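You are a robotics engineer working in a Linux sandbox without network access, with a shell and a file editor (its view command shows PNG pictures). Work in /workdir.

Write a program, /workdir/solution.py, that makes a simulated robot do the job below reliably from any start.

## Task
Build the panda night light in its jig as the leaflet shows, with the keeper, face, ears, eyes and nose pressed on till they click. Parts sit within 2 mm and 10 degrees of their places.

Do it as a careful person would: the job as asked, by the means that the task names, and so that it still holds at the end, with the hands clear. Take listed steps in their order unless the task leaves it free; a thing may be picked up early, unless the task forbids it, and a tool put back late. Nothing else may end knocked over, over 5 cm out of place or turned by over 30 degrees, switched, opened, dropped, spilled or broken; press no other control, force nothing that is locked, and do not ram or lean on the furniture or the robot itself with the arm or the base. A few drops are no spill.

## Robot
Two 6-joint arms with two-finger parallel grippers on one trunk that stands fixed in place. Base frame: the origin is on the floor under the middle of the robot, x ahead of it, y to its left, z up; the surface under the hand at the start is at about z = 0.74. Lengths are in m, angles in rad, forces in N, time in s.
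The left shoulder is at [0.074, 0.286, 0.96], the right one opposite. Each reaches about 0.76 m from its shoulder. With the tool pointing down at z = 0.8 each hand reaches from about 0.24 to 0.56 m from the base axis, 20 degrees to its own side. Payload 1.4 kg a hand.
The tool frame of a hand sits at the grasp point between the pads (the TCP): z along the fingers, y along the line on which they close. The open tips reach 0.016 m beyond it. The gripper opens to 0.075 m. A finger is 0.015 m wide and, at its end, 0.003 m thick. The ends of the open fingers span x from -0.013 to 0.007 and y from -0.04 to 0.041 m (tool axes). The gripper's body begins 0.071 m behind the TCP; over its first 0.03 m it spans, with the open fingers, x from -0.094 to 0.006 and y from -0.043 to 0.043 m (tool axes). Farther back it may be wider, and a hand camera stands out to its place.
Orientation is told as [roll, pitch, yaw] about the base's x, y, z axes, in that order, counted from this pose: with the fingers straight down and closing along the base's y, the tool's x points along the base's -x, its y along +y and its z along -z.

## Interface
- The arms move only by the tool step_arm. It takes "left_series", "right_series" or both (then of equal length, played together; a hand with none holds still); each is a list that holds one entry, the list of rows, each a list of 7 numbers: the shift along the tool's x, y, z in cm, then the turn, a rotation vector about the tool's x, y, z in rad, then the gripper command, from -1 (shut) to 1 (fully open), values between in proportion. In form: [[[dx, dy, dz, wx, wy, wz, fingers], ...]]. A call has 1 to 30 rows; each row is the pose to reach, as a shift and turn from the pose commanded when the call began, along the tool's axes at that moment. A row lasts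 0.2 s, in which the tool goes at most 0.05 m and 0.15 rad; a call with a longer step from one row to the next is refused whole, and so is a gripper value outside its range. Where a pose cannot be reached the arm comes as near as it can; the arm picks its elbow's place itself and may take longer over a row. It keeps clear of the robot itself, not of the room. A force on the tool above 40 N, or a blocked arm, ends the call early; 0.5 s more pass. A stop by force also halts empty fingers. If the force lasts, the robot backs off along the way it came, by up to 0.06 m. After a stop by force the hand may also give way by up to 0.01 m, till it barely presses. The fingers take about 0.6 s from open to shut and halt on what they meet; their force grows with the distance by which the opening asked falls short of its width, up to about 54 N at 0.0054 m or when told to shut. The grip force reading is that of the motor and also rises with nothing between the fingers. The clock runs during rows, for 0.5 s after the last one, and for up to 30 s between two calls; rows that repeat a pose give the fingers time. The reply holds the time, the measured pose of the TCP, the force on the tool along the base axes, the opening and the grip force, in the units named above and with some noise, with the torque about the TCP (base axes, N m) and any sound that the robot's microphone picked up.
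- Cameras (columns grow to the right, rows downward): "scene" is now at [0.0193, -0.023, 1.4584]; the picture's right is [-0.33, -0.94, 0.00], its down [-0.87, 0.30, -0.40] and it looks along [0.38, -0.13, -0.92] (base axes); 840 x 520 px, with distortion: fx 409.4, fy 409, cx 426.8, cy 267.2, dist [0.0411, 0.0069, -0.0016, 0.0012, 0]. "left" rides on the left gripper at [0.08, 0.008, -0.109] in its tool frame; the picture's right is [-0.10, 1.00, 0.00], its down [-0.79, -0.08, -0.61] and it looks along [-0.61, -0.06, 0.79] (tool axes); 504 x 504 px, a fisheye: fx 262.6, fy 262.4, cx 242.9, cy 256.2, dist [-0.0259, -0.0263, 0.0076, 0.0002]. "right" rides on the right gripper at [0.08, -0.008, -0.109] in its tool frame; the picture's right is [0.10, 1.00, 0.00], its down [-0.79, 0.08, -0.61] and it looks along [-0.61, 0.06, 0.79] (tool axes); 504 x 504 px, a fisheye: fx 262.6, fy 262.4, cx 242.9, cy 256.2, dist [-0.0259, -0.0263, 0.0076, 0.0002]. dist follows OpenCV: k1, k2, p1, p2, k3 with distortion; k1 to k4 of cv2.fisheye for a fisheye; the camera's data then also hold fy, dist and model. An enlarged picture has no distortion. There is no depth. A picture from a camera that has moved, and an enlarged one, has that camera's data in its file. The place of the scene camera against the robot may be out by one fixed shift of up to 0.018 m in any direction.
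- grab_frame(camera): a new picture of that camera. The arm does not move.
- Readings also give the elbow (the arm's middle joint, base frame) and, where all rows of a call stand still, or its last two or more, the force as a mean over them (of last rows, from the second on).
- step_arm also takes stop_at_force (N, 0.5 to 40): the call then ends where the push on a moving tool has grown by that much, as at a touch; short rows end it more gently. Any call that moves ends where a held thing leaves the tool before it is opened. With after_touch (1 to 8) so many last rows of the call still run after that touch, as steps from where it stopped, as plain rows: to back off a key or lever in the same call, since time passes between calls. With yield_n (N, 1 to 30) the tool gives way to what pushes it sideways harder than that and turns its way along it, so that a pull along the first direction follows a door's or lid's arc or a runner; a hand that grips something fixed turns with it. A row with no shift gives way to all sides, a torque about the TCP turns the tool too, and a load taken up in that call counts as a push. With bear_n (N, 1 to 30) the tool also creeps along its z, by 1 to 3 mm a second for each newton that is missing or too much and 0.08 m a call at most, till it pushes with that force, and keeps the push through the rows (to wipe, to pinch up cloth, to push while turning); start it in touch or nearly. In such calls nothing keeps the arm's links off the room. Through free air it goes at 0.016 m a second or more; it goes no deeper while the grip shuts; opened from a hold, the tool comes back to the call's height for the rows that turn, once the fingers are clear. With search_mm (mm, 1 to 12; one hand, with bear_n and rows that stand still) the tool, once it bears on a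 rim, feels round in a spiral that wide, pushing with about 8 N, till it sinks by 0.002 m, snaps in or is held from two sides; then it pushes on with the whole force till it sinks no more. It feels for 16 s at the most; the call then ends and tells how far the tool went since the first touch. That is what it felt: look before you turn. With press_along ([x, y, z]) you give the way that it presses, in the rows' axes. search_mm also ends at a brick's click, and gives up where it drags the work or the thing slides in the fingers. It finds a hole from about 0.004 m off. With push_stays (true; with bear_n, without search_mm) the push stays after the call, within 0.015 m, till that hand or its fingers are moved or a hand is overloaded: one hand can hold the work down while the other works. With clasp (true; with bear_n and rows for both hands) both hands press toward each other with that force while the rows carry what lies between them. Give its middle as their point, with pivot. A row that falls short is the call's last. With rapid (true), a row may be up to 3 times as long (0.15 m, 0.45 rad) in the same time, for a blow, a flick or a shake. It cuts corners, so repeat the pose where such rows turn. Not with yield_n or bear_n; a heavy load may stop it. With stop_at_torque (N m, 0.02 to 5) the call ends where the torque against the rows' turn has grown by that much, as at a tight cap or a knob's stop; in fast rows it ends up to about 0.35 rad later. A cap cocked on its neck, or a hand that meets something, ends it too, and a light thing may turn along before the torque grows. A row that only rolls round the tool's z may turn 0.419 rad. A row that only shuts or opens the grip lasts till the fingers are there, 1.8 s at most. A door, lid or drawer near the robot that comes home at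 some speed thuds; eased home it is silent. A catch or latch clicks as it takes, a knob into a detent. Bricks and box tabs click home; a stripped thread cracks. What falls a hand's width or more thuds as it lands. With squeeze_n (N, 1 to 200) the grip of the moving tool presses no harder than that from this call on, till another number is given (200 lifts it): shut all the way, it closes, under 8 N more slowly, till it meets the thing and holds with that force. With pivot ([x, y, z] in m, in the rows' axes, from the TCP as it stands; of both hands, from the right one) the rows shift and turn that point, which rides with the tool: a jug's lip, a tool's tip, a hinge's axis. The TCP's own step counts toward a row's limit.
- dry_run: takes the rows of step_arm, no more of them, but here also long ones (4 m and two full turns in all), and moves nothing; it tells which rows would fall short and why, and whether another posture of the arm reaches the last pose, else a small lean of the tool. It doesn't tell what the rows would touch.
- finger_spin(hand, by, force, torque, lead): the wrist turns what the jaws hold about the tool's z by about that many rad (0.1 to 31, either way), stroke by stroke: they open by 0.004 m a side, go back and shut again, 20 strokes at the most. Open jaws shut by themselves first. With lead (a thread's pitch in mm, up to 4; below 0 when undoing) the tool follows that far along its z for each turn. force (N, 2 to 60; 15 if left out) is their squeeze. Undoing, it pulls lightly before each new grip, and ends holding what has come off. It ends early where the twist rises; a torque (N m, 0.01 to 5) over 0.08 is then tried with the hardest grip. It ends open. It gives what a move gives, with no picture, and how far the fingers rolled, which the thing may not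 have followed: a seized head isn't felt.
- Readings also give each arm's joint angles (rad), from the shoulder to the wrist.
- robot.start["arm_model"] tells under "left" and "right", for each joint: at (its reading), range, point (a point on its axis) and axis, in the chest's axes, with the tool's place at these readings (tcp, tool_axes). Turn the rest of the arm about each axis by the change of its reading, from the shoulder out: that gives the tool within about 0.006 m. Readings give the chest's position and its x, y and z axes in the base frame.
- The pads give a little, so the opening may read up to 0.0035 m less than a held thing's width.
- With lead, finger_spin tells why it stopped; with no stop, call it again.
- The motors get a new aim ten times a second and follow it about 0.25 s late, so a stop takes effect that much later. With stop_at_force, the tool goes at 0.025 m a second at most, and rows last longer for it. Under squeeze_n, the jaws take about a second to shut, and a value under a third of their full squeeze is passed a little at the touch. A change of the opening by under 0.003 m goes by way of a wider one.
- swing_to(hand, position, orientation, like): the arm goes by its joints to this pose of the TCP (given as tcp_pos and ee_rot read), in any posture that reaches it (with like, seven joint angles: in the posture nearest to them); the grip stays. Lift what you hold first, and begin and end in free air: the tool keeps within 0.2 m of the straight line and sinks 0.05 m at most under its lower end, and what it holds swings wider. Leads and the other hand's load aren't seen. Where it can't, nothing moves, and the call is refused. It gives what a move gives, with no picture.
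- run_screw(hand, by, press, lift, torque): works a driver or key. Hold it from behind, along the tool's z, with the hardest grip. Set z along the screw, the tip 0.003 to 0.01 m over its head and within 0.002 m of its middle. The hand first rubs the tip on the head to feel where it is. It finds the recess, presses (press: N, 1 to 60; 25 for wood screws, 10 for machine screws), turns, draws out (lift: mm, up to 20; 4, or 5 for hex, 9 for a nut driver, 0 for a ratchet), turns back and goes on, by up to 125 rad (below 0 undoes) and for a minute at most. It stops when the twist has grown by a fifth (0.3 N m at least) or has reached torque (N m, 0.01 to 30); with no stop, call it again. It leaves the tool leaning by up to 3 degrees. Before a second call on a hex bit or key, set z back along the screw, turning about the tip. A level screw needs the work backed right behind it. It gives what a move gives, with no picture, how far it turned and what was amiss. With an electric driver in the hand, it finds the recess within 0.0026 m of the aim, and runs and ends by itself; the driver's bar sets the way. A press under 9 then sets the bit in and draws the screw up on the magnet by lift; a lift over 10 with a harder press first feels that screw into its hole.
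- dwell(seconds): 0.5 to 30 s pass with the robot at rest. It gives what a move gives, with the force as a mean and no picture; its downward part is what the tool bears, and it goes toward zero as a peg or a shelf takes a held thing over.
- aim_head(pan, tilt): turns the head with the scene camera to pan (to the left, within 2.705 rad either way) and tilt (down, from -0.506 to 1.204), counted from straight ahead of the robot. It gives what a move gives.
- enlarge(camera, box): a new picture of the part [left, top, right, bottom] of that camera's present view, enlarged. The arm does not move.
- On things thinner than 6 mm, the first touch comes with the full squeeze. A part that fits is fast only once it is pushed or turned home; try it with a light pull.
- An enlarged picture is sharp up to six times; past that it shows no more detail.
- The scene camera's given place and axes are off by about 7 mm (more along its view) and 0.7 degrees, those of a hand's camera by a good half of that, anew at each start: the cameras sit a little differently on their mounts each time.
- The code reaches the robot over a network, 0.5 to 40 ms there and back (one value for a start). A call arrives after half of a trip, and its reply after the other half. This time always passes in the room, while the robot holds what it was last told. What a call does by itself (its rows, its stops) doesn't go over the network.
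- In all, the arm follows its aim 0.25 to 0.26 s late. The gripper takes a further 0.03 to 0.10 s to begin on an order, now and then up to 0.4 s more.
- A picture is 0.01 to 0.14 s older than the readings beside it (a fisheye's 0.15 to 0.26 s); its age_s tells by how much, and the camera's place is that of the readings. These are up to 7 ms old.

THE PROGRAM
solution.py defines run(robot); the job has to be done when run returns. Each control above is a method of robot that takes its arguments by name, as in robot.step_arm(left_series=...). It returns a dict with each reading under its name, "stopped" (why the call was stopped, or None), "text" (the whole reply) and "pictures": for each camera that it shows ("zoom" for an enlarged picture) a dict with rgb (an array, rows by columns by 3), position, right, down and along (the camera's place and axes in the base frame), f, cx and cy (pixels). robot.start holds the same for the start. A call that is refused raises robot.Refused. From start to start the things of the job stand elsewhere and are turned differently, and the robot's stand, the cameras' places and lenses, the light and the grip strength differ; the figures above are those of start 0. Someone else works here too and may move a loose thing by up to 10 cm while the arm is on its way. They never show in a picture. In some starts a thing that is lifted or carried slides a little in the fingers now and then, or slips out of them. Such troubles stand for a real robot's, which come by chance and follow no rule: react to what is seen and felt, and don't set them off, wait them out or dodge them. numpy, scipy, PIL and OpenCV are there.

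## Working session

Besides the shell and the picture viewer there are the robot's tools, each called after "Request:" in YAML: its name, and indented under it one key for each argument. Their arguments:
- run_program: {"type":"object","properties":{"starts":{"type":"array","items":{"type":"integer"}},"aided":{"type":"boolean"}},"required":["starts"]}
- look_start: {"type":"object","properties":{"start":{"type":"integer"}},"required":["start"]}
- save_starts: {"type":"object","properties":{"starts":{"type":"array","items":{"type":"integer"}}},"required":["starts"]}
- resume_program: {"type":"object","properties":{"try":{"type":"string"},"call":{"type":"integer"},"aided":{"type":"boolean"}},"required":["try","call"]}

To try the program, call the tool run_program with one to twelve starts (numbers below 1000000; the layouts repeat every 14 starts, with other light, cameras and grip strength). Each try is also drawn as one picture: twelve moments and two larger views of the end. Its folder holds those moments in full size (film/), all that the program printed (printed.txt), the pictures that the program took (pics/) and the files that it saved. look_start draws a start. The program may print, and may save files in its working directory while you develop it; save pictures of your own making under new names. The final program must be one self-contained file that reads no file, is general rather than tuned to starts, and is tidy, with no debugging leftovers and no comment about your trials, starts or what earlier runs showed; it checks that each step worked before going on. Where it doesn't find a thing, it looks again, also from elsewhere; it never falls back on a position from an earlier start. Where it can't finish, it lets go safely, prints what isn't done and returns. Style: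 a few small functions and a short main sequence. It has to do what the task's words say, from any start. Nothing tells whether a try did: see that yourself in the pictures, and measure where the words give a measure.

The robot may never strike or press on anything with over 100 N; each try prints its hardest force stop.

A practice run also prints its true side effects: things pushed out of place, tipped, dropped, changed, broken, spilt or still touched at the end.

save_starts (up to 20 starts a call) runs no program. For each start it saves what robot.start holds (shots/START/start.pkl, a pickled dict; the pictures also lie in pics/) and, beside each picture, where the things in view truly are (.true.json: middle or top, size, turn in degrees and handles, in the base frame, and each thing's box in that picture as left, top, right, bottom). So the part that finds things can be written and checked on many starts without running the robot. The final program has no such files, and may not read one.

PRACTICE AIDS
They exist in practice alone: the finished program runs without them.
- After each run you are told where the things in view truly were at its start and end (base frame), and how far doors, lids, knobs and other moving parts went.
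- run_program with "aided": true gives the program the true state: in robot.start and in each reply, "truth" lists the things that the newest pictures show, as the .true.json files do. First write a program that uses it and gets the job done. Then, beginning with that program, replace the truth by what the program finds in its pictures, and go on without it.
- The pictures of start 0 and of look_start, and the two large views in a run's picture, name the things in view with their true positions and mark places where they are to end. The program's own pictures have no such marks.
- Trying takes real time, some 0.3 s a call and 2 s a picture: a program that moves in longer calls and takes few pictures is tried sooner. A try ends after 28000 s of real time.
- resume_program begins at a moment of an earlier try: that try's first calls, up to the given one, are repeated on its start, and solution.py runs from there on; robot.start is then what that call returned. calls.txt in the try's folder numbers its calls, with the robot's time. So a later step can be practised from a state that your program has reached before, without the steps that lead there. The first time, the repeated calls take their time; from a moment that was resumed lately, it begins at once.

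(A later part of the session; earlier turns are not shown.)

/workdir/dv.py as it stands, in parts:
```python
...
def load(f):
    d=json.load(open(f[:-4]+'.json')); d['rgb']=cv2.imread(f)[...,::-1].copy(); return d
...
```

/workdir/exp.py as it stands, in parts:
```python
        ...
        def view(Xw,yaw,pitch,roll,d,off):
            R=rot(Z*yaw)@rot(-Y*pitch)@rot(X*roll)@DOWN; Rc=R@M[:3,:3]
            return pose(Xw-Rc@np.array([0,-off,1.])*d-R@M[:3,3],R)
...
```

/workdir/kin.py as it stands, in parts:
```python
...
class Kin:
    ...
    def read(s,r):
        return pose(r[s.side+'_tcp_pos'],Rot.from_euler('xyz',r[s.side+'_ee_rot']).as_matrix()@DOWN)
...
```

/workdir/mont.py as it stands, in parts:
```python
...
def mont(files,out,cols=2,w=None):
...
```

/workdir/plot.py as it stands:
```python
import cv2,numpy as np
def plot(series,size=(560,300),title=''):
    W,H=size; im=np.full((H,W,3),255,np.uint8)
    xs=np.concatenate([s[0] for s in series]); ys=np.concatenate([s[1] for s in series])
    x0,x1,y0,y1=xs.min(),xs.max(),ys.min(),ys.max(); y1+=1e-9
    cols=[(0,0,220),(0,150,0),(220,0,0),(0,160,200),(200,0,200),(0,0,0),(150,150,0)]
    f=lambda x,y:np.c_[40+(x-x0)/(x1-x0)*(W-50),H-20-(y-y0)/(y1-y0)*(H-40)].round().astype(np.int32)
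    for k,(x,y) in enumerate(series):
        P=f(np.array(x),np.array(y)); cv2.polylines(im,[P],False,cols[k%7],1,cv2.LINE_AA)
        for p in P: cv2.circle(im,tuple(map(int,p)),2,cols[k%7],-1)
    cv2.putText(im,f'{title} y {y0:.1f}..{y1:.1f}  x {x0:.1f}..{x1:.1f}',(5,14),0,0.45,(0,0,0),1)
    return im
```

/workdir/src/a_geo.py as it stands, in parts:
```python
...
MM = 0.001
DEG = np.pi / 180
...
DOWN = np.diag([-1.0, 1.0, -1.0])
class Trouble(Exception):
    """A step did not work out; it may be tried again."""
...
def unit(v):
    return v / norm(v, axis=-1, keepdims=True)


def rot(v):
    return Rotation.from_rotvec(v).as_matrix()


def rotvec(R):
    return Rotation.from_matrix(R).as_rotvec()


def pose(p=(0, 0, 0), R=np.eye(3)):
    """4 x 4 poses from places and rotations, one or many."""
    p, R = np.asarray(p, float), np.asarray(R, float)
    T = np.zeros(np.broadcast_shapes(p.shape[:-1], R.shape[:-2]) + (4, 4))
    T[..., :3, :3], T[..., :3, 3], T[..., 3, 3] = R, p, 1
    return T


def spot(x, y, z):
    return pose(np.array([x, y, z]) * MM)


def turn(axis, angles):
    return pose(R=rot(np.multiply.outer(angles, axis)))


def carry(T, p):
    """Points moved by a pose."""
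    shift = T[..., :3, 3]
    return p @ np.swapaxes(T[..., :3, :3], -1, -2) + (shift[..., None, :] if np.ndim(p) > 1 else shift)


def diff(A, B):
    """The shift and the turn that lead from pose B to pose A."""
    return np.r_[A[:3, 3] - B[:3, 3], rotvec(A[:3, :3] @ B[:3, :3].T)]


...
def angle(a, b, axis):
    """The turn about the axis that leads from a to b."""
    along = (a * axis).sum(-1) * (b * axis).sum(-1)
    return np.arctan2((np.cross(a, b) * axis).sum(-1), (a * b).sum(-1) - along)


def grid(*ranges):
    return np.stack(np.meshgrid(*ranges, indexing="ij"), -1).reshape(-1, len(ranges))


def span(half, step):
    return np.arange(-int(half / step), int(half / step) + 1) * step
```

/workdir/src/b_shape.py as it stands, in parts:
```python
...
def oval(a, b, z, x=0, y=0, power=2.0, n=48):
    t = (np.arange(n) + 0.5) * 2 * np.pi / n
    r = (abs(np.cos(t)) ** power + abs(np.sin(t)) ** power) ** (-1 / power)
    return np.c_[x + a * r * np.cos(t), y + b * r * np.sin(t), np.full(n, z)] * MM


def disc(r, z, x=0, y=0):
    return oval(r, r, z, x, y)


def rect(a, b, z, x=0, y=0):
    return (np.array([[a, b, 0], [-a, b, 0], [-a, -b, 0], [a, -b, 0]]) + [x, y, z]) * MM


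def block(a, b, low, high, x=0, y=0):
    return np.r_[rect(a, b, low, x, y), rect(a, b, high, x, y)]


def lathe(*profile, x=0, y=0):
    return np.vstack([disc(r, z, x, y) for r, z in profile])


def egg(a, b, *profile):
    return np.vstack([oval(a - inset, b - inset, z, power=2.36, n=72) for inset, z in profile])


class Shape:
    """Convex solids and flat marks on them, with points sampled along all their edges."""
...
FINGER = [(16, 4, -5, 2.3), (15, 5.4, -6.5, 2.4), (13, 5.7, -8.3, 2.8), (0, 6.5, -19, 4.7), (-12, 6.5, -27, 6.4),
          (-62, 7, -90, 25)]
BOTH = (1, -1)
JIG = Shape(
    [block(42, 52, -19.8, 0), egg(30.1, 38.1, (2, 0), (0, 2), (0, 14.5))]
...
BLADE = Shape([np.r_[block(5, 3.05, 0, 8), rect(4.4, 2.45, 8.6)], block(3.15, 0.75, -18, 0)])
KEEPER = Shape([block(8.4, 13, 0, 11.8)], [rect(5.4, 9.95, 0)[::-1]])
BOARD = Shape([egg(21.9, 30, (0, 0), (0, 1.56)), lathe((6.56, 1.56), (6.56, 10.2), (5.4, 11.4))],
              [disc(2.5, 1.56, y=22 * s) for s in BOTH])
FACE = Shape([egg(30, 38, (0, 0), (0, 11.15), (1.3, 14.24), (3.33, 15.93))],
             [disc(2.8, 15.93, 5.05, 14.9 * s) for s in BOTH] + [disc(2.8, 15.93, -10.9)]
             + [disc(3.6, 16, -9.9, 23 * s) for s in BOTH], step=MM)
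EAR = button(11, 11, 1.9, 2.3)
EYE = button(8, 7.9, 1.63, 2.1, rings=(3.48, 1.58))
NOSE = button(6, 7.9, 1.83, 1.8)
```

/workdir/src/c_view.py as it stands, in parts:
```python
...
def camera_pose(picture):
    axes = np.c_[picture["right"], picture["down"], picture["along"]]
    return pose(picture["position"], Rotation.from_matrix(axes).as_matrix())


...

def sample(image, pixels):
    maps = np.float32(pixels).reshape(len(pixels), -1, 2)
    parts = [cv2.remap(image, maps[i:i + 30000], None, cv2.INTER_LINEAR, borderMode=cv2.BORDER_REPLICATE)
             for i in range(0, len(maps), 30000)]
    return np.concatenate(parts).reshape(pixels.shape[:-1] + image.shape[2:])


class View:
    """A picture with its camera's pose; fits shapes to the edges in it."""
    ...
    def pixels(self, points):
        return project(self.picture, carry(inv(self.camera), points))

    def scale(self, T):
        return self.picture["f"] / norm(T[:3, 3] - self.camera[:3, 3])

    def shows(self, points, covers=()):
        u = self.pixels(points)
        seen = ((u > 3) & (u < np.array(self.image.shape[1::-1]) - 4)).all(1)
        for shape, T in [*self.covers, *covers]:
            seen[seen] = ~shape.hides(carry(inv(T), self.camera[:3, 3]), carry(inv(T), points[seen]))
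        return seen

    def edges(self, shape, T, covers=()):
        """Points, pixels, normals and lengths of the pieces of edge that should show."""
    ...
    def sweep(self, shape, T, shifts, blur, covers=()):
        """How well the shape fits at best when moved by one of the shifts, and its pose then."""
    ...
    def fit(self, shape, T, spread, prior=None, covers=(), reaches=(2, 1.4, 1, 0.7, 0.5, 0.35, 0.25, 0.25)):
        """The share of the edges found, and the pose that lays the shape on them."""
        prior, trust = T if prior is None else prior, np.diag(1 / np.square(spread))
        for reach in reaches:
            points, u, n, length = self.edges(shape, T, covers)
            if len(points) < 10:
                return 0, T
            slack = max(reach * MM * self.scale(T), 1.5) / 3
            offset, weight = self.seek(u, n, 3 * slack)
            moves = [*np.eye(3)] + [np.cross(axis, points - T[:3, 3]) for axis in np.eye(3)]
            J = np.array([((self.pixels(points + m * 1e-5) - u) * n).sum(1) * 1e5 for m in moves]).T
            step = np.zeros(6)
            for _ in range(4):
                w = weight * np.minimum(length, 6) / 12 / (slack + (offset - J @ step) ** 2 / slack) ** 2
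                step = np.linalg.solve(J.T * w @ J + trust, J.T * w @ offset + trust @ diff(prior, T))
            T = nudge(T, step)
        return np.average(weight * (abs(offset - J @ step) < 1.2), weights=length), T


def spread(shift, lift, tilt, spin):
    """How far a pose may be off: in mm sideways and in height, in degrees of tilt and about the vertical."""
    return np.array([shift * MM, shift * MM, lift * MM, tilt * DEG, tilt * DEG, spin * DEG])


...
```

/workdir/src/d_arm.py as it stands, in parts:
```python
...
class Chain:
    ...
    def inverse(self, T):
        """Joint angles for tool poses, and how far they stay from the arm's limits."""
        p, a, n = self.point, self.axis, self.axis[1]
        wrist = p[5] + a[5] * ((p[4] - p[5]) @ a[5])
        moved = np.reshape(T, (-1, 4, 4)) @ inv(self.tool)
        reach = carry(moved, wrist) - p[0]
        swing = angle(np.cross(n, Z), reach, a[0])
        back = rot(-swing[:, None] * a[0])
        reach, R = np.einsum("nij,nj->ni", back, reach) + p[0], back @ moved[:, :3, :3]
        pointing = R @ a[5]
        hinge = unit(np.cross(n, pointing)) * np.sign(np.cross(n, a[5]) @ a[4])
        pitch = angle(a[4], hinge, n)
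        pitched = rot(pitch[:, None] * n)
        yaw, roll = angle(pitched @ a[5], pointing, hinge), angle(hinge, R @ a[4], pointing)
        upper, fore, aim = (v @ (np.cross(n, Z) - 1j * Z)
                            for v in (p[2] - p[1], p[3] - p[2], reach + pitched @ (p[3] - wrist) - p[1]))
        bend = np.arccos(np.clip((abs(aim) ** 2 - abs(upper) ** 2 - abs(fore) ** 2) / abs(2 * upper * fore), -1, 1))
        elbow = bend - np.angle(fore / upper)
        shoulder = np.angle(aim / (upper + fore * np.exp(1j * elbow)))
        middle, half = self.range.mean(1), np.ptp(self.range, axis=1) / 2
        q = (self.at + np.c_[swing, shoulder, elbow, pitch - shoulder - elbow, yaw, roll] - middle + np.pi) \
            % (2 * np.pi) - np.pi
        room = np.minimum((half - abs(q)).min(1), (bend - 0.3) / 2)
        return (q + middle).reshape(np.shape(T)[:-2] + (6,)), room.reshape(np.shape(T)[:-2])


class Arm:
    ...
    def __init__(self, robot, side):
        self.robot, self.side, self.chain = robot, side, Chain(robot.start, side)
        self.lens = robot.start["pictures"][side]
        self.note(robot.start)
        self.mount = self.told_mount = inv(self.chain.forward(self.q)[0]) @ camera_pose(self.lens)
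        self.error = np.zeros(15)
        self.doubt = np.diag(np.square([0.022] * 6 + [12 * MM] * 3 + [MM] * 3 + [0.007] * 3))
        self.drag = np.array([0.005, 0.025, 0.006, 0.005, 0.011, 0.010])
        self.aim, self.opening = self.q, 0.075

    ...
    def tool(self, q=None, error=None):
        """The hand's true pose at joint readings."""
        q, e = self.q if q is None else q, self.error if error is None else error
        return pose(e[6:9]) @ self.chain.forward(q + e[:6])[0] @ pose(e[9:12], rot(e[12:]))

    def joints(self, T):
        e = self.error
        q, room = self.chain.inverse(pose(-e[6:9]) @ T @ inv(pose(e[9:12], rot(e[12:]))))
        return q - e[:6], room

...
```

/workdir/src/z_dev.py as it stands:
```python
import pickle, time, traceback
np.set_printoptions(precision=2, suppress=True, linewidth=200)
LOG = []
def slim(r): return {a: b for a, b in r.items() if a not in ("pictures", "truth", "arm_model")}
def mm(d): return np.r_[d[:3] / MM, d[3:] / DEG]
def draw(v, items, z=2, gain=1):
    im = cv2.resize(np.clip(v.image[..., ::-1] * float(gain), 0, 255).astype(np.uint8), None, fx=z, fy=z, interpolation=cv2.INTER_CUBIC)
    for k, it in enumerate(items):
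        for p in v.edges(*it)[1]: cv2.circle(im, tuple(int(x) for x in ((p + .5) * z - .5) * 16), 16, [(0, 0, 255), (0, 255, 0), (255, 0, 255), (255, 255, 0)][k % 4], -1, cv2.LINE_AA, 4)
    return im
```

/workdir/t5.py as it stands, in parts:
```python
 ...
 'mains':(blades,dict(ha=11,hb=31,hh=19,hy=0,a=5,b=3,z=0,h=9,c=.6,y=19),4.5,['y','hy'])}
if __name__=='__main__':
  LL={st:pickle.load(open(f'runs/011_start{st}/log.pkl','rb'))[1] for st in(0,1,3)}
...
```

```bash
cd /workdir && python3 - <<'E'
s=open('src/b_shape.py').read()
i=s.index('JIG = Shape(');j=s.index('BLADE =')
s=s[:i]+'''SHELL_SOLIDS = [egg(30.1, 38.1, (2, 0), (0, 2), (0, 14.5))] + [
    np.r_[lathe((8, 7.6), (8, 14.4), x=33.3, y=34.5 * s), lathe((6, 7.6), (6, 14.4), x=19, y=23 * s)] for s in BOTH]
SHELL_MARKS = ([egg(27.15, 35.3, (0, 14.5))] + [disc(3.06, 14.4, 33.3, 34.5 * s) for s in BOTH]
               + [rect(3.38, 0.95, 2.8, y=6.35 * s) for s in BOTH])
SHELL = Shape(SHELL_SOLIDS, SHELL_MARKS)
JIG = Shape(SHELL_SOLIDS + [block(42, 52, -19.8, 0)] + [block(6, 17, 0, 6.2, x=36.4 * s) for s in BOTH]
            + [block(15, 6, 0, 6.2, y=44.35 * s) for s in BOTH], SHELL_MARKS, step=MM)
LEAFLET = Shape([carry(turn(Y, 30 * DEG), block(1, 210, 0, 308, x=1))], step=4 * MM, creases=False)
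'''+s[j:]
s=s.replace('BOARD = Shape([egg(21.9','CIRCUIT = Shape([egg(21.9').replace("              [disc(2.5, 1.56","                [disc(2.5, 1.56")
s+='''class Kind:
    """A kind of part: its looks, the ways it can lie and be held, and how it goes in (mm, degrees, N)."""

    def __init__(self, name, shape, paint, area, sides, band, spins, rests, entry, push):
        self.name, self.shape, self.paint, self.area = name, shape, paint, area
        self.entry, self.push, self.foot = entry * MM, push, band[0] * MM
        self.round = spins > 2
        self.spins = turn(Z, np.arange(spins) * 2 * np.pi / spins)
        self.rests = pose(R=rot(np.array(rests) * DEG))
        grasps, widths, holds = [], [], []
        pitch, x, z = grid(span(179, 7.5) * DEG, np.array([-4, -1, 2]) * MM, np.array([8, 10.5, 13, 15]) * MM).T
        for azimuth, width, half in sides:
            middle = spot(0, 0, np.mean(band)) @ turn(Z, azimuth * DEG)
            G = middle @ turn(Y, pitch) @ pose(R=DOWN) @ pose(-np.c_[x, 0 * x, z])
            patch = grid(np.linspace(-half, half, 5), [0], np.linspace(-0.5, 0.5, 12) * np.ptp(band))
            px, _, pz = np.moveaxis(carry(inv(G) @ middle, patch * MM), -1, 0) / MM
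            hold = ((pz < 15.5) & (px < 5) & (px > np.interp(pz, (0, 13, 16), (-19, -8, -5)))).mean(1)
            grasps, widths, holds = [*grasps, *G], [*widths, *[width * MM] * len(G)], [*holds, *hold / hold.max()]
        firm = np.array(holds) > 0.45
        self.grasps, self.widths, self.holds = (np.array(a)[firm] for a in (grasps, widths, holds))

    def lies(self):
        """Orientations to try on a picture: each rest, level or leaning, turned all round."""
        if self.round:
            tilts = turn(Y, np.array([25, 45, 65, 90, 125]) * DEG)
            return [np.eye(4), turn(Y, np.pi), *(turn(Z, a * DEG) @ R for R in tilts for a in range(0, 360, 30))]
        leans = [np.eye(4), *(turn(axis, 23 * DEG) for axis in (X, -X, Y, -Y))]
        return [turn(Z, a * DEG) @ lean @ R for R in self.rests for lean in leans for a in range(0, 360, 20)]


def button_kind(name, shape, paint, area, r, side, push):
    lean = np.degrees(np.arctan2(6, r - 1.8))
    rests = [(0, 0, 0), (0, lean, 0), (0, 90, 0)]
    return Kind(name, shape, paint, area, [(0, 2 * r, 0)], (0, side), 24, rests, entry=6, push=push)


BLADES = Kind("blade", BLADE, "gold", 120, [(0, 6.1, 5), (90, 10, 3)], (0, 8), 2,
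              [(0, 0, 0), (97, 0, 0), (0, 90, 0)], entry=18, push=3)
KEEPERS = Kind("keeper", KEEPER, "orange", 520, [(0, 26, 8), (90, 16.8, 12)], (0, 11.8), 2,
               [(0, 0, 0), (0, 90, 0), (90, 0, 0), (180, 0, 0)], entry=8.6, push=20)
CIRCUITS = Kind("circuit board", CIRCUIT, "green", 2000, [(a, 13.1, 0) for a in range(0, 180, 15)], (1.56, 10.2), 2,
                [(0, 0, 0)], entry=5, push=3)
FACES = Kind("face", FACE, "white", 4000, [(90, 60, 3), (270, 60, 3)], (0, 11.2), 1, [(0, 0, 0)], entry=5, push=20)
EARS = button_kind("ear", EAR, "black", 480, 11, 8.7, push=20)
EYES = button_kind("eye", EYE, "black", 260, 8, 5.8, push=20)
NOSES = button_kind("nose", NOSE, "pink", 160, 6, 6.1, push=20)

# The leaflet's steps, with each part's place in the jig's frame: x toward the ears, origin under the shell.
STEPS = [(BLADES, spot(0, 6.35, 2.8)), (BLADES, spot(0, -6.35, 2.8)), (KEEPERS, spot(0, 0, 2.8)),
         (CIRCUITS, spot(0, 0, 15.5)), (FACES, spot(0, 0, 14.5)),
         (EARS, spot(33.3, 34.5, 14.4)), (EARS, spot(33.3, -34.5, 14.4)),
         (EYES, spot(5.05, 14.9, 30.4)), (EYES, spot(5.05, -14.9, 30.4)), (NOSES, spot(-10.9, 0, 30.4))]


'''
open('src/b_shape.py','w').write(s)

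s=open('src/c_view.py').read()
s=s.replace('''def sample(image''','''PAINTS = {"white": (0.04, 0.04), "mat": (-0.22, 0.08), "wood": (0.31, 0.44), "orange": (0.6, 0.8),
          "pink": (0.42, -0.02), "green": (-0.7, 0.5), "gold": (0.25, 0.9)}


def painted(rgb, paint):
    """Which colours are nearest to a paint, going by the log ratios of red to green and green to blue."""
    hue = -np.diff(np.log(rgb + 10), axis=-1)
    nearest = np.argmin([norm(hue - p, axis=-1) for p in PAINTS.values()], 0)
    dark = rgb.max(-1) < 68
    if paint in ("black", "white"):
        return (nearest == 0) & (dark == (paint == "black"))
    return nearest == list(PAINTS).index(paint)


def sample(image''')
s=s.replace('''def spread(shift''','''    def tint(self, kind, T, covers=()):
        """The share of a part's showing surface that has its paint."""
        middle = carry(T, kind.shape.middle)
        points = middle + (self.edges(kind.shape, T, covers)[0] - middle) * 0.8
        return painted(sample(self.image, self.pixels(points)), kind.paint).mean() if len(points) else 0


def spread(shift''').replace('''weights=length), T


    def tint''','''weights=length), T

    def tint''')
open('src/c_view.py','w').write(s)
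E
cat > src/e_bench.py <<'E'
# ---------------------------------------------------------------- the bench

# Upright prisms in the jig's frame (mm): middle x and y, half sizes, corner radius, top, turn.
TABLE, MAT = -32, -20
FITTINGS = [(-35, 0, 100, 220, 8, MAT, 0), (0, 0, 42, 52, 0, 0, 0), (0, 0, 28, 36, 26, 2.8, 0),
            (0, 0, 42.4, 17, 0, 2.8, 0), (10, 115, 11.4, 31.5, 0, -1.4, 0), (-70, 130, 22, 18, 0, -12, 0),
            (-57, -135, 12, 75, 0, -12, 0), (-112, -80, 14, 45, 0, -12, 0),
            *((36.4 * s, 0, 6, 17, 0, 6.2, 0) for s in BOTH), *((0, 44.35 * s, 15, 6, 0, 6.2, 0) for s in BOTH),
            *((33.3, 34.5 * s, 8, 8, 8, 14.4, 0) for s in BOTH), *((0, 22 * s, 4, 4, 4, 15.5, 0) for s in BOTH),
            *((0, 22 * s, 2, 2, 2, 21, 0) for s in BOTH), *((25.5 * s, 0, 2, 3, 0, 19, 0) for s in BOTH),
            *((0, 33.5 * s, 3, 2, 0, 19, 0) for s in BOTH),
            *((x, y, 1.5, 4.5, 1.5, 14.5, np.arctan2(y / 36.7 ** 2, x / 28.6 ** 2))
              for x, y, _ in oval(28.6, 36.7, 0, power=2.36, n=24) / MM)]
NEIGHBOURS = [(0, 650, 135, 400, 0, -18, 0), (0, 670, 135, 400, 0, 62, 0),
              (-20, -675, 130, 400, 0, -10, 0), (-20, -730, 130, 400, 0, 20, 0)]


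def beside(prism, points):
    """How far points lie outside a prism's ground plan."""
    x, y, a, b, r, _, yaw = prism
    p = (points[..., 0] - x + 1j * (points[..., 1] - y)) * np.exp(-1j * yaw)
    u, v = abs(p.real) - a + r, abs(p.imag) - b + r
    return np.hypot(np.maximum(u, 0), np.maximum(v, 0)) + np.minimum(np.maximum(u, v), 0) - r


def hand_balls():
    """Balls that fill the hand (mm): middle, radius, and which finger carries each."""
    balls = []
    for z in (14.8, 12.5, 9.5, 6, 1, -5, -12, -21, -32, -44, -56):
        front, back, thick = (np.interp(-z, [-f[0] for f in FINGER], [f[i] for f in FINGER]) for i in (1, 2, 3))
        for x, r in ((front - thick / 2, thick / 2), ((front + back) / 2, thick / 2.5), (back + 1, thick / 4)):
            balls += [(x, r * s, z, r + 0.03 * (15 - z), s) for s in BOTH]
    balls += [(x, y, -79, 19, 0) for x in (-81, -55, -30, -7) for y in (-30, 0, 30)]
    balls += [(-44, 0, -112, 42, 0), (-44, 0, -145, 45, 0), (-44, 0, -205, 92, 0), (86, 0, -118, 29, 0),
              (50, 0, -115, 18, 0), (20, 0, -112, 18, 0)]
    return np.array(balls)


BALLS = hand_balls()


def hand_at(T, gap):
    return carry(T, BALLS[:, :3] * MM + np.multiply.outer(np.multiply.outer(gap, BALLS[:, 4]), Y) / 2)


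class Bench:
    """What stands where: the jig with its board, the leaflet, the robot's own plate and the parts."""

    def __init__(self, jig, leaflet):
        self.jig, self.leaflet, self.built, self.loose = jig, leaflet, [], []
        L = inv(jig) @ leaflet
        yaw = rotvec(L[:3, :3])[2]
        self.backdrop = [(*carry(L, X * (0.1 + h * 0.58))[:2] / MM, 100, 210, 0, TABLE + h / MM + 20, yaw)
                         for h in np.arange(0, 0.26, 0.02)]
        self.place_plate(np.zeros(3))

    def place_plate(self, shift):
        x, y, top = carry(inv(self.jig), np.array([0.06, 0, 0.87]) + shift) / MM
        self.plate = (x, y, 100, 440, 0, top, -rotvec(self.jig[:3, :3])[2])

    def prism(self, kind, T):
        corners = carry(inv(self.jig) @ T, kind.shape.corners) / MM
        (x, y), (a, b), yaw = cv2.minAreaRect(np.float32(corners[:, :2]))
        boxy = kind in (BLADES, KEEPERS)
        return x, y, a / 2, b / 2, 0 if boxy else min(a, b) * 0.45, corners[:, 2].max(), yaw * DEG

    def solid(self):
        return FITTINGS + [self.prism(kind, T) for kind, T in self.built]

    def ground(self, points):
        """The height of what lies under points."""
        local = carry(inv(self.jig), np.reshape(points, (-1, 3))) / MM
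        tops = [np.where(beside(p, local) < 0, p[5], TABLE) for p in self.solid()]
        return self.jig[2, 3] + np.max(tops, 0) * MM

    def dropped(self, shape, T):
        """The pose lowered or raised till the shape touches the ground."""
        points = carry(T, shape.points[::5])
        return pose(Z * (self.ground(points) - points[:, 2]).max()) @ T

    def clearance(self, points, radii, skip=None, most=20):
        """How far (mm) each set of balls stays from everything but the loose part at `skip`."""
        points = carry(inv(self.jig), points.reshape(-1, 3)).reshape(points.shape) / MM
        room = np.minimum(points[..., 2] - TABLE - radii, most)
        radii, low = np.broadcast_to(radii, room.shape), points[..., 2] - radii
        loose = self.loose
        if skip is not None:
            loose = [p for p in loose if beside(p, carry(inv(self.jig), skip) / MM) > 3]
        for prism in self.solid() + NEIGHBOURS + self.backdrop + loose + [self.plate]:
            reach = np.hypot(*prism[2:4]) + most
            near = (low < prism[5] + most) & (abs(points[..., 1] - prism[1]) < reach + radii)
            out, up = beside(prism, points[near]), points[near][:, 2] - prism[5]
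            apart = np.where((out > 0) & (up > 0), np.hypot(out, up), np.maximum(out, up))
            room[near] = np.minimum(room[near], apart - radii[near])
        return room.min(-1)

    def covers(self):
        return [(JIG, self.jig), (LEAFLET, self.leaflet)] + [(kind.shape, T) for kind, T in self.built]

    def blobs(self, view):
        """Patches of the parts' paints on and round the board, as (paint, place, area in mm2)."""
        xs, ys = np.arange(-190, 190.), np.arange(-380, 340.)
        points = carry(self.jig, grid(xs, ys, [MAT + 5]) * MM)
        u = view.pixels(points).reshape(len(xs), len(ys), 2)
        inside = ((u > 0) & (u < view.image.shape[1::-1])).all(-1)
        plan, found = sample(cv2.GaussianBlur(view.image, (0, 0), 0.7), u), []
        covers = self.covers()[1:]
        for paint, thin in (("black", 8), ("pink", 4), ("orange", 7), ("gold", 3), ("green", 8)):
            mask = np.uint8(painted(plan, paint) & inside)
            for contour in cv2.findContours(mask, cv2.RETR_LIST, cv2.CHAIN_APPROX_NONE)[0]:
                if cv2.contourArea(contour) < 300:
                    cv2.drawContours(mask, [contour], 0, 1, -1)
            mask = cv2.morphologyEx(mask, cv2.MORPH_OPEN, cv2.getStructuringElement(cv2.MORPH_ELLIPSE, (thin, thin)))
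            _, _, stats, middles = cv2.connectedComponentsWithStats(mask)
            for area, (j, i) in zip(stats[1:, 4], middles[1:]):
                point = carry(self.jig, np.array([xs[0] + i, ys[0] + j, MAT + 5]) * MM)
                if 18 < area < (3000 if paint == "green" else 900) and view.shows(point[None], covers)[0]:
                    found.append((paint, point, area))
        return found

    def identify(self, view, kind, point, across):
        """The best pose of a part that lies near a point, and how well it matches."""
        shape, covers, tries = kind.shape, self.covers(), []
        blur = max(shape.radius / 12, 1.5 / view.scale(pose(point)))
        ray = (point - view.camera[:3, 3]) / (point - view.camera[:3, 3])[2]
        shifts = grid(span(across, blur * 0.9), span(across, blur * 0.9), [0])
        for R in kind.lies():
            T = pose(point - carry(R, shape.middle)) @ R
            T = pose(ray * (self.dropped(shape, T) - T)[2, 3]) @ T
            tries.append(view.sweep(shape, T, shifts, blur))
        fits = [self.refine(view, kind, T, covers) for _, T in sorted(tries, key=lambda t: -t[0])[:10]]
        return max(fits, key=lambda f: f[0])

    def refine(self, view, kind, T, covers):
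        """Fits a part that rests on the ground: how well it matches, and its pose."""
        T = view.fit(kind.shape, T, spread(5, 7, 12, 12), covers=covers, reaches=(3, 2, 1.4, 1, 0.7))[1]
        rest = self.dropped(kind.shape, T)
        ray = T[:3, 3] - view.camera[:3, 3]
        height = (rest - T)[2, 3]
        prior = pose(ray / ray[2] * height) @ T if abs(height) < 4 * MM else T
        share, T = view.fit(kind.shape, T, spread(3, 1.5, 6, 6), prior, covers, reaches=(0.7, 0.5, 0.35, 0.25))
        seen = view.edges(kind.shape, T, covers)[3].sum() / view.scale(T) / (2 * np.pi * kind.shape.radius)
        tint = min(1, view.tint(kind, T, covers) / 0.6)
        return share * tint * min(seen, 1.5) ** 0.3 - 0.1 * (abs(height) > 4 * MM), T


E
cat > src/f_plan.py <<'E'
# ---------------------------------------------------------------- planning

def way_in(T):
    """The way a hand comes down on a part: as steeply as its fingers' plane allows."""
    closing = T[..., :3, 1]
    return unit(closing * closing[..., 2:] - Z)


def pose_costs(bench, arm, poses, gaps, target, skip=None, wish=3):
    """How ill each pose of the hand suits: limits of the arm, things in the way, lean, and a blocked view."""
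    T, gaps = poses.reshape(-1, 4, 4), np.broadcast_to(gaps, poses.shape[:-2]).ravel()
    lean = np.arccos(np.clip(-T[:, 2, 2], -1, 1))
    costs, i = np.full(len(T), np.inf), np.flatnonzero((lean < 60 * DEG) & (abs(T[:, 2, 1]) < 0.6))
    if len(i):
        room = np.minimum(arm.joints(T[i])[1], arm.joints(pose(-way_in(T[i]) * 30 * MM) @ T[i])[1])
        i, room = i[room > 0.03], room[room > 0.03]
    if len(i):
        clear = bench.clearance(hand_at(T[i], gaps[i]), BALLS[:, 3], skip, wish)
        sight = unit(carry(T[i], arm.mount[:3, 3]) - target)[:, None] * np.geomspace(0.012, 0.13, 12)[:, None]
        blocked = bench.clearance(target + sight, 0, skip, 1) < 0
        cost = ((np.maximum(0.25 - room, 0) / 0.1) ** 2 + (2.5 - 2.5 * clear / wish) ** 2 + (lean[i] / 0.5) ** 2
                + 5 * blocked)
        costs[i] = np.where(clear > -wish / 4, cost, np.inf)
    return costs.reshape(poses.shape[:-2])


def vantage(bench, arms, point, away, seen=()):
    """An arm and a pose of its hand to see a point slantwise, from a side it was not yet seen from."""
    yaw, pitch, roll = grid(span(179, 15), np.arange(-15, 46, 7.5), (-20, 0, 20)).T * DEG
    T = pose(point) @ turn(Z, yaw) @ turn(-Y, pitch) @ turn(X, roll) @ pose(R=DOWN) @ pose((-0.008, 0, -away))
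    sight = unit(carry(T, arms[0].mount[:3, 3]) - point)
    taste = ((np.arccos(sight[:, 2]) - 48 * DEG) / (12 * DEG)) ** 2
    for eye in seen:
        taste += 12 * np.exp(-(norm(sight - unit(eye - point), axis=1) / 0.55) ** 2)
    costs = np.array([pose_costs(bench, arm, T, 0.075, point, point, wish=14) + taste for arm in arms])
    if np.isinf(costs.min()):
        raise Trouble("no pose to look from")
    a, i = np.unravel_index(costs.argmin(), costs.shape)
    return arms[a], T[i]


def hold_costs(bench, arm, kind, poses, usable, play, skip):
    """For each of a part's grasps, the best hand pose among poses of the part, and its cost."""
    hands = poses[:, None] @ kind.grasps[usable]
    middle = carry(poses, kind.shape.middle + Z * 2 * MM).mean(0)
    costs = pose_costs(bench, arm, hands, kind.widths[usable] + play, middle, skip)
    return costs.min(0), hands[costs.argmin(0), np.arange(len(usable))], poses[costs.argmin(0)]


def free_places(bench, kind, skip):
    """A few places on the mat with the most room round them."""
    points = carry(bench.jig, grid(np.arange(-105, 40, 10), span(190, 10), [MAT]) * MM)
    local = carry(inv(bench.jig), points) / MM
    others = [p for p in bench.loose if beside(p, carry(inv(bench.jig), skip) / MM) > 3]
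    room = np.min([beside(p, local) - (p[5] - MAT) / 3 for p in FITTINGS[1:] + others + [bench.plate]], 0)
    places = []
    for _ in range(3):
        if room.max() > kind.shape.radius / MM:
            places.append(points[room.argmax()])
            room[norm(points - places[-1], axis=1) < 0.06] = 0
    return places


def plan_move(bench, arms, kind, T, seat, near=None):
    """How to take a part: (arm, hand pose, width, where it goes). That is its seat if one grasp serves both
    ends, else a free place where it lies more nearly upright."""
    skip, options = carry(T, kind.shape.middle), []
    lowest = (hand_at(kind.grasps, kind.widths)[..., 2] - BALLS[:, 3] * MM).min(1)
    picks = {}
    for arm in arms:
        every = np.arange(len(kind.grasps))
        costs, hands, _ = hold_costs(bench, arm, kind, T @ kind.spins, every, 5 * MM, skip)
        if near is not None:
            costs = costs + norm(hands[:, :3, :3] - near[:3, :3], axis=(1, 2)) ** 2 * 3
        picks[arm] = costs + 8 * (1 - kind.holds) ** 2, hands

    def consider(arm, ends, fit, extra):
        costs, hands = picks[arm]
        usable = np.flatnonzero(np.isfinite(costs) & fit)
        if len(usable):
            there, _, end = hold_costs(bench, arm, kind, ends, usable, 3 * MM, skip)
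            k = (costs[usable] + there).argmin()
            i = usable[k]
            options.append((costs[i] + there[k] + extra, arm, hands[i], kind.widths[i], end[k], extra == 0))

    for arm in arms:
        consider(arm, seat @ kind.spins, lowest > kind.foot + 0.7 * MM, 0)
    if min([o[0] for o in options], default=np.inf) > 9:
        tilt = np.arccos(np.clip(T[2, 2], -1, 1))
        halves = kind.spins[::max(1, len(kind.spins) // 2)]
        for place in free_places(bench, kind, skip):
            for rest in kind.rests:
                gain = tilt - np.arccos(np.clip(rest[2, 2], -1, 1))
                level = pose(place - carry(rest, kind.shape.middle) * [1, 1, 0]) @ rest
                level = pose(-place) @ bench.dropped(kind.shape, level)
                ends = pose(place) @ turn(Z, span(179, 20) * DEG)[:, None] @ level @ halves
                for arm in arms if gain > -10 * DEG else ():
                    consider(arm, ends.reshape(-1, 4, 4), True, 4 + 6 * (tilt - gain) + 25 * (gain < 15 * DEG))
    if np.isinf(min([o[0] for o in options], default=np.inf)):
        raise Trouble(f"no way to take the {kind.name}")
    return min(options, key=lambda o: o[0])


def route(bench, arm, q, load=0):
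    """Waypoints to joint angles that keep the hand, and what it holds, clear of things."""
    ends, best = (arm.tool(arm.aim), arm.tool(q)), (-np.inf, [])
    for lift in (0, 0.015, 0.03, 0.05, 0.08, 0.12, 0.17):
        top = max(T[2, 3] for T in ends)
        raised = [arm.joints(pose(Z * min(lift + top - T[2, 3], 2 * lift)) @ T)[0] for T in ends]
        T = np.array([arm.tool(p) for p in np.linspace(*raised, 25)])
        balls = np.concatenate([hand_at(T, arm.opening), carry(T, Z * 0.014)[:, None]], 1)
        clear = bench.clearance(balls, np.r_[BALLS[:, 3], load / MM], most=13)
        margin = (clear - np.minimum(13, 5 + 200 * np.minimum(*(norm(T[:, :3, 3] - E[:3, 3], axis=1)
                                                                 for E in ends)))).min()
        best = max(best, (margin, raised + [q]), key=lambda b: b[0])
        if margin >= 0:
            break
    return best[1]


E
python3 - <<'E'
import re
s=open('/workdir/src/d_arm.py').read()
s=s.replace('''        elbow = bend - np.angle(fore / upper)
''','''        elbow = np.maximum(bend, 0.3) - np.angle(fore / upper)
''').replace("return (q + middle).reshape","return (np.clip(q, -half, half) + middle).reshape")
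s=s.replace("[0.022] * 6 +","[0.015] * 3 + [0.04] * 3 +")
open('/workdir/src/d_arm.py','w').write(s)
E
cat > t7.py <<'E'
from dv import *
ims=[]
def setup(st):
    d=pickle.load(open(f'runs/014_start{st}/log.pkl','rb')); p=d['zooms'][1]; v=View(p,camera_pose(p))
    sc, T = v.fit(JIG, v.sweep(JIG, d['T'], grid(span(.01,.001),span(.01,.001),[0]), 2*MM)[1], spread(10,10,1,3))
    b=[t for t in d['truth'] if 'green circuit' in t['name']][0]['centre']; J=pose([b[0]+.07,b[1]-.13,.772]); D=J@inv(T)
    v=View(d['full'],D@camera_pose(d['full']))
    s,L=max((v.sweep(LEAFLET,J@spot(150,0,-32)@turn(Z,a*DEG),grid(span(.08,.004),span(.1,.005),[0]),6*MM) for a in span(12,2)),key=lambda r:r[0])
    return d,D,Bench(J,L)
if __name__=='__main__':
  for st in(14,16,18,20,21,24,25,26,27):
    d,D,B=setup(st); v=View(d['zooms'][0],D@camera_pose(d['zooms'][0])); t=time.time(); bl=B.blobs(v); t=time.time()-t
    im=draw(v,[],1)
    for p,P,a in bl:
        u=v.pixels(P).astype(int); cv2.circle(im,tuple(u),3,(0,255,255),-1); cv2.putText(im,f'{p[:2]}{a}',tuple(u+[8,0]),0,.6,(255,255,0),2)
    ims.append(im)
  print(t); mont(ims,'m.png',3)
E
python3 t7.py
```

```text
0.6241862773895264
```

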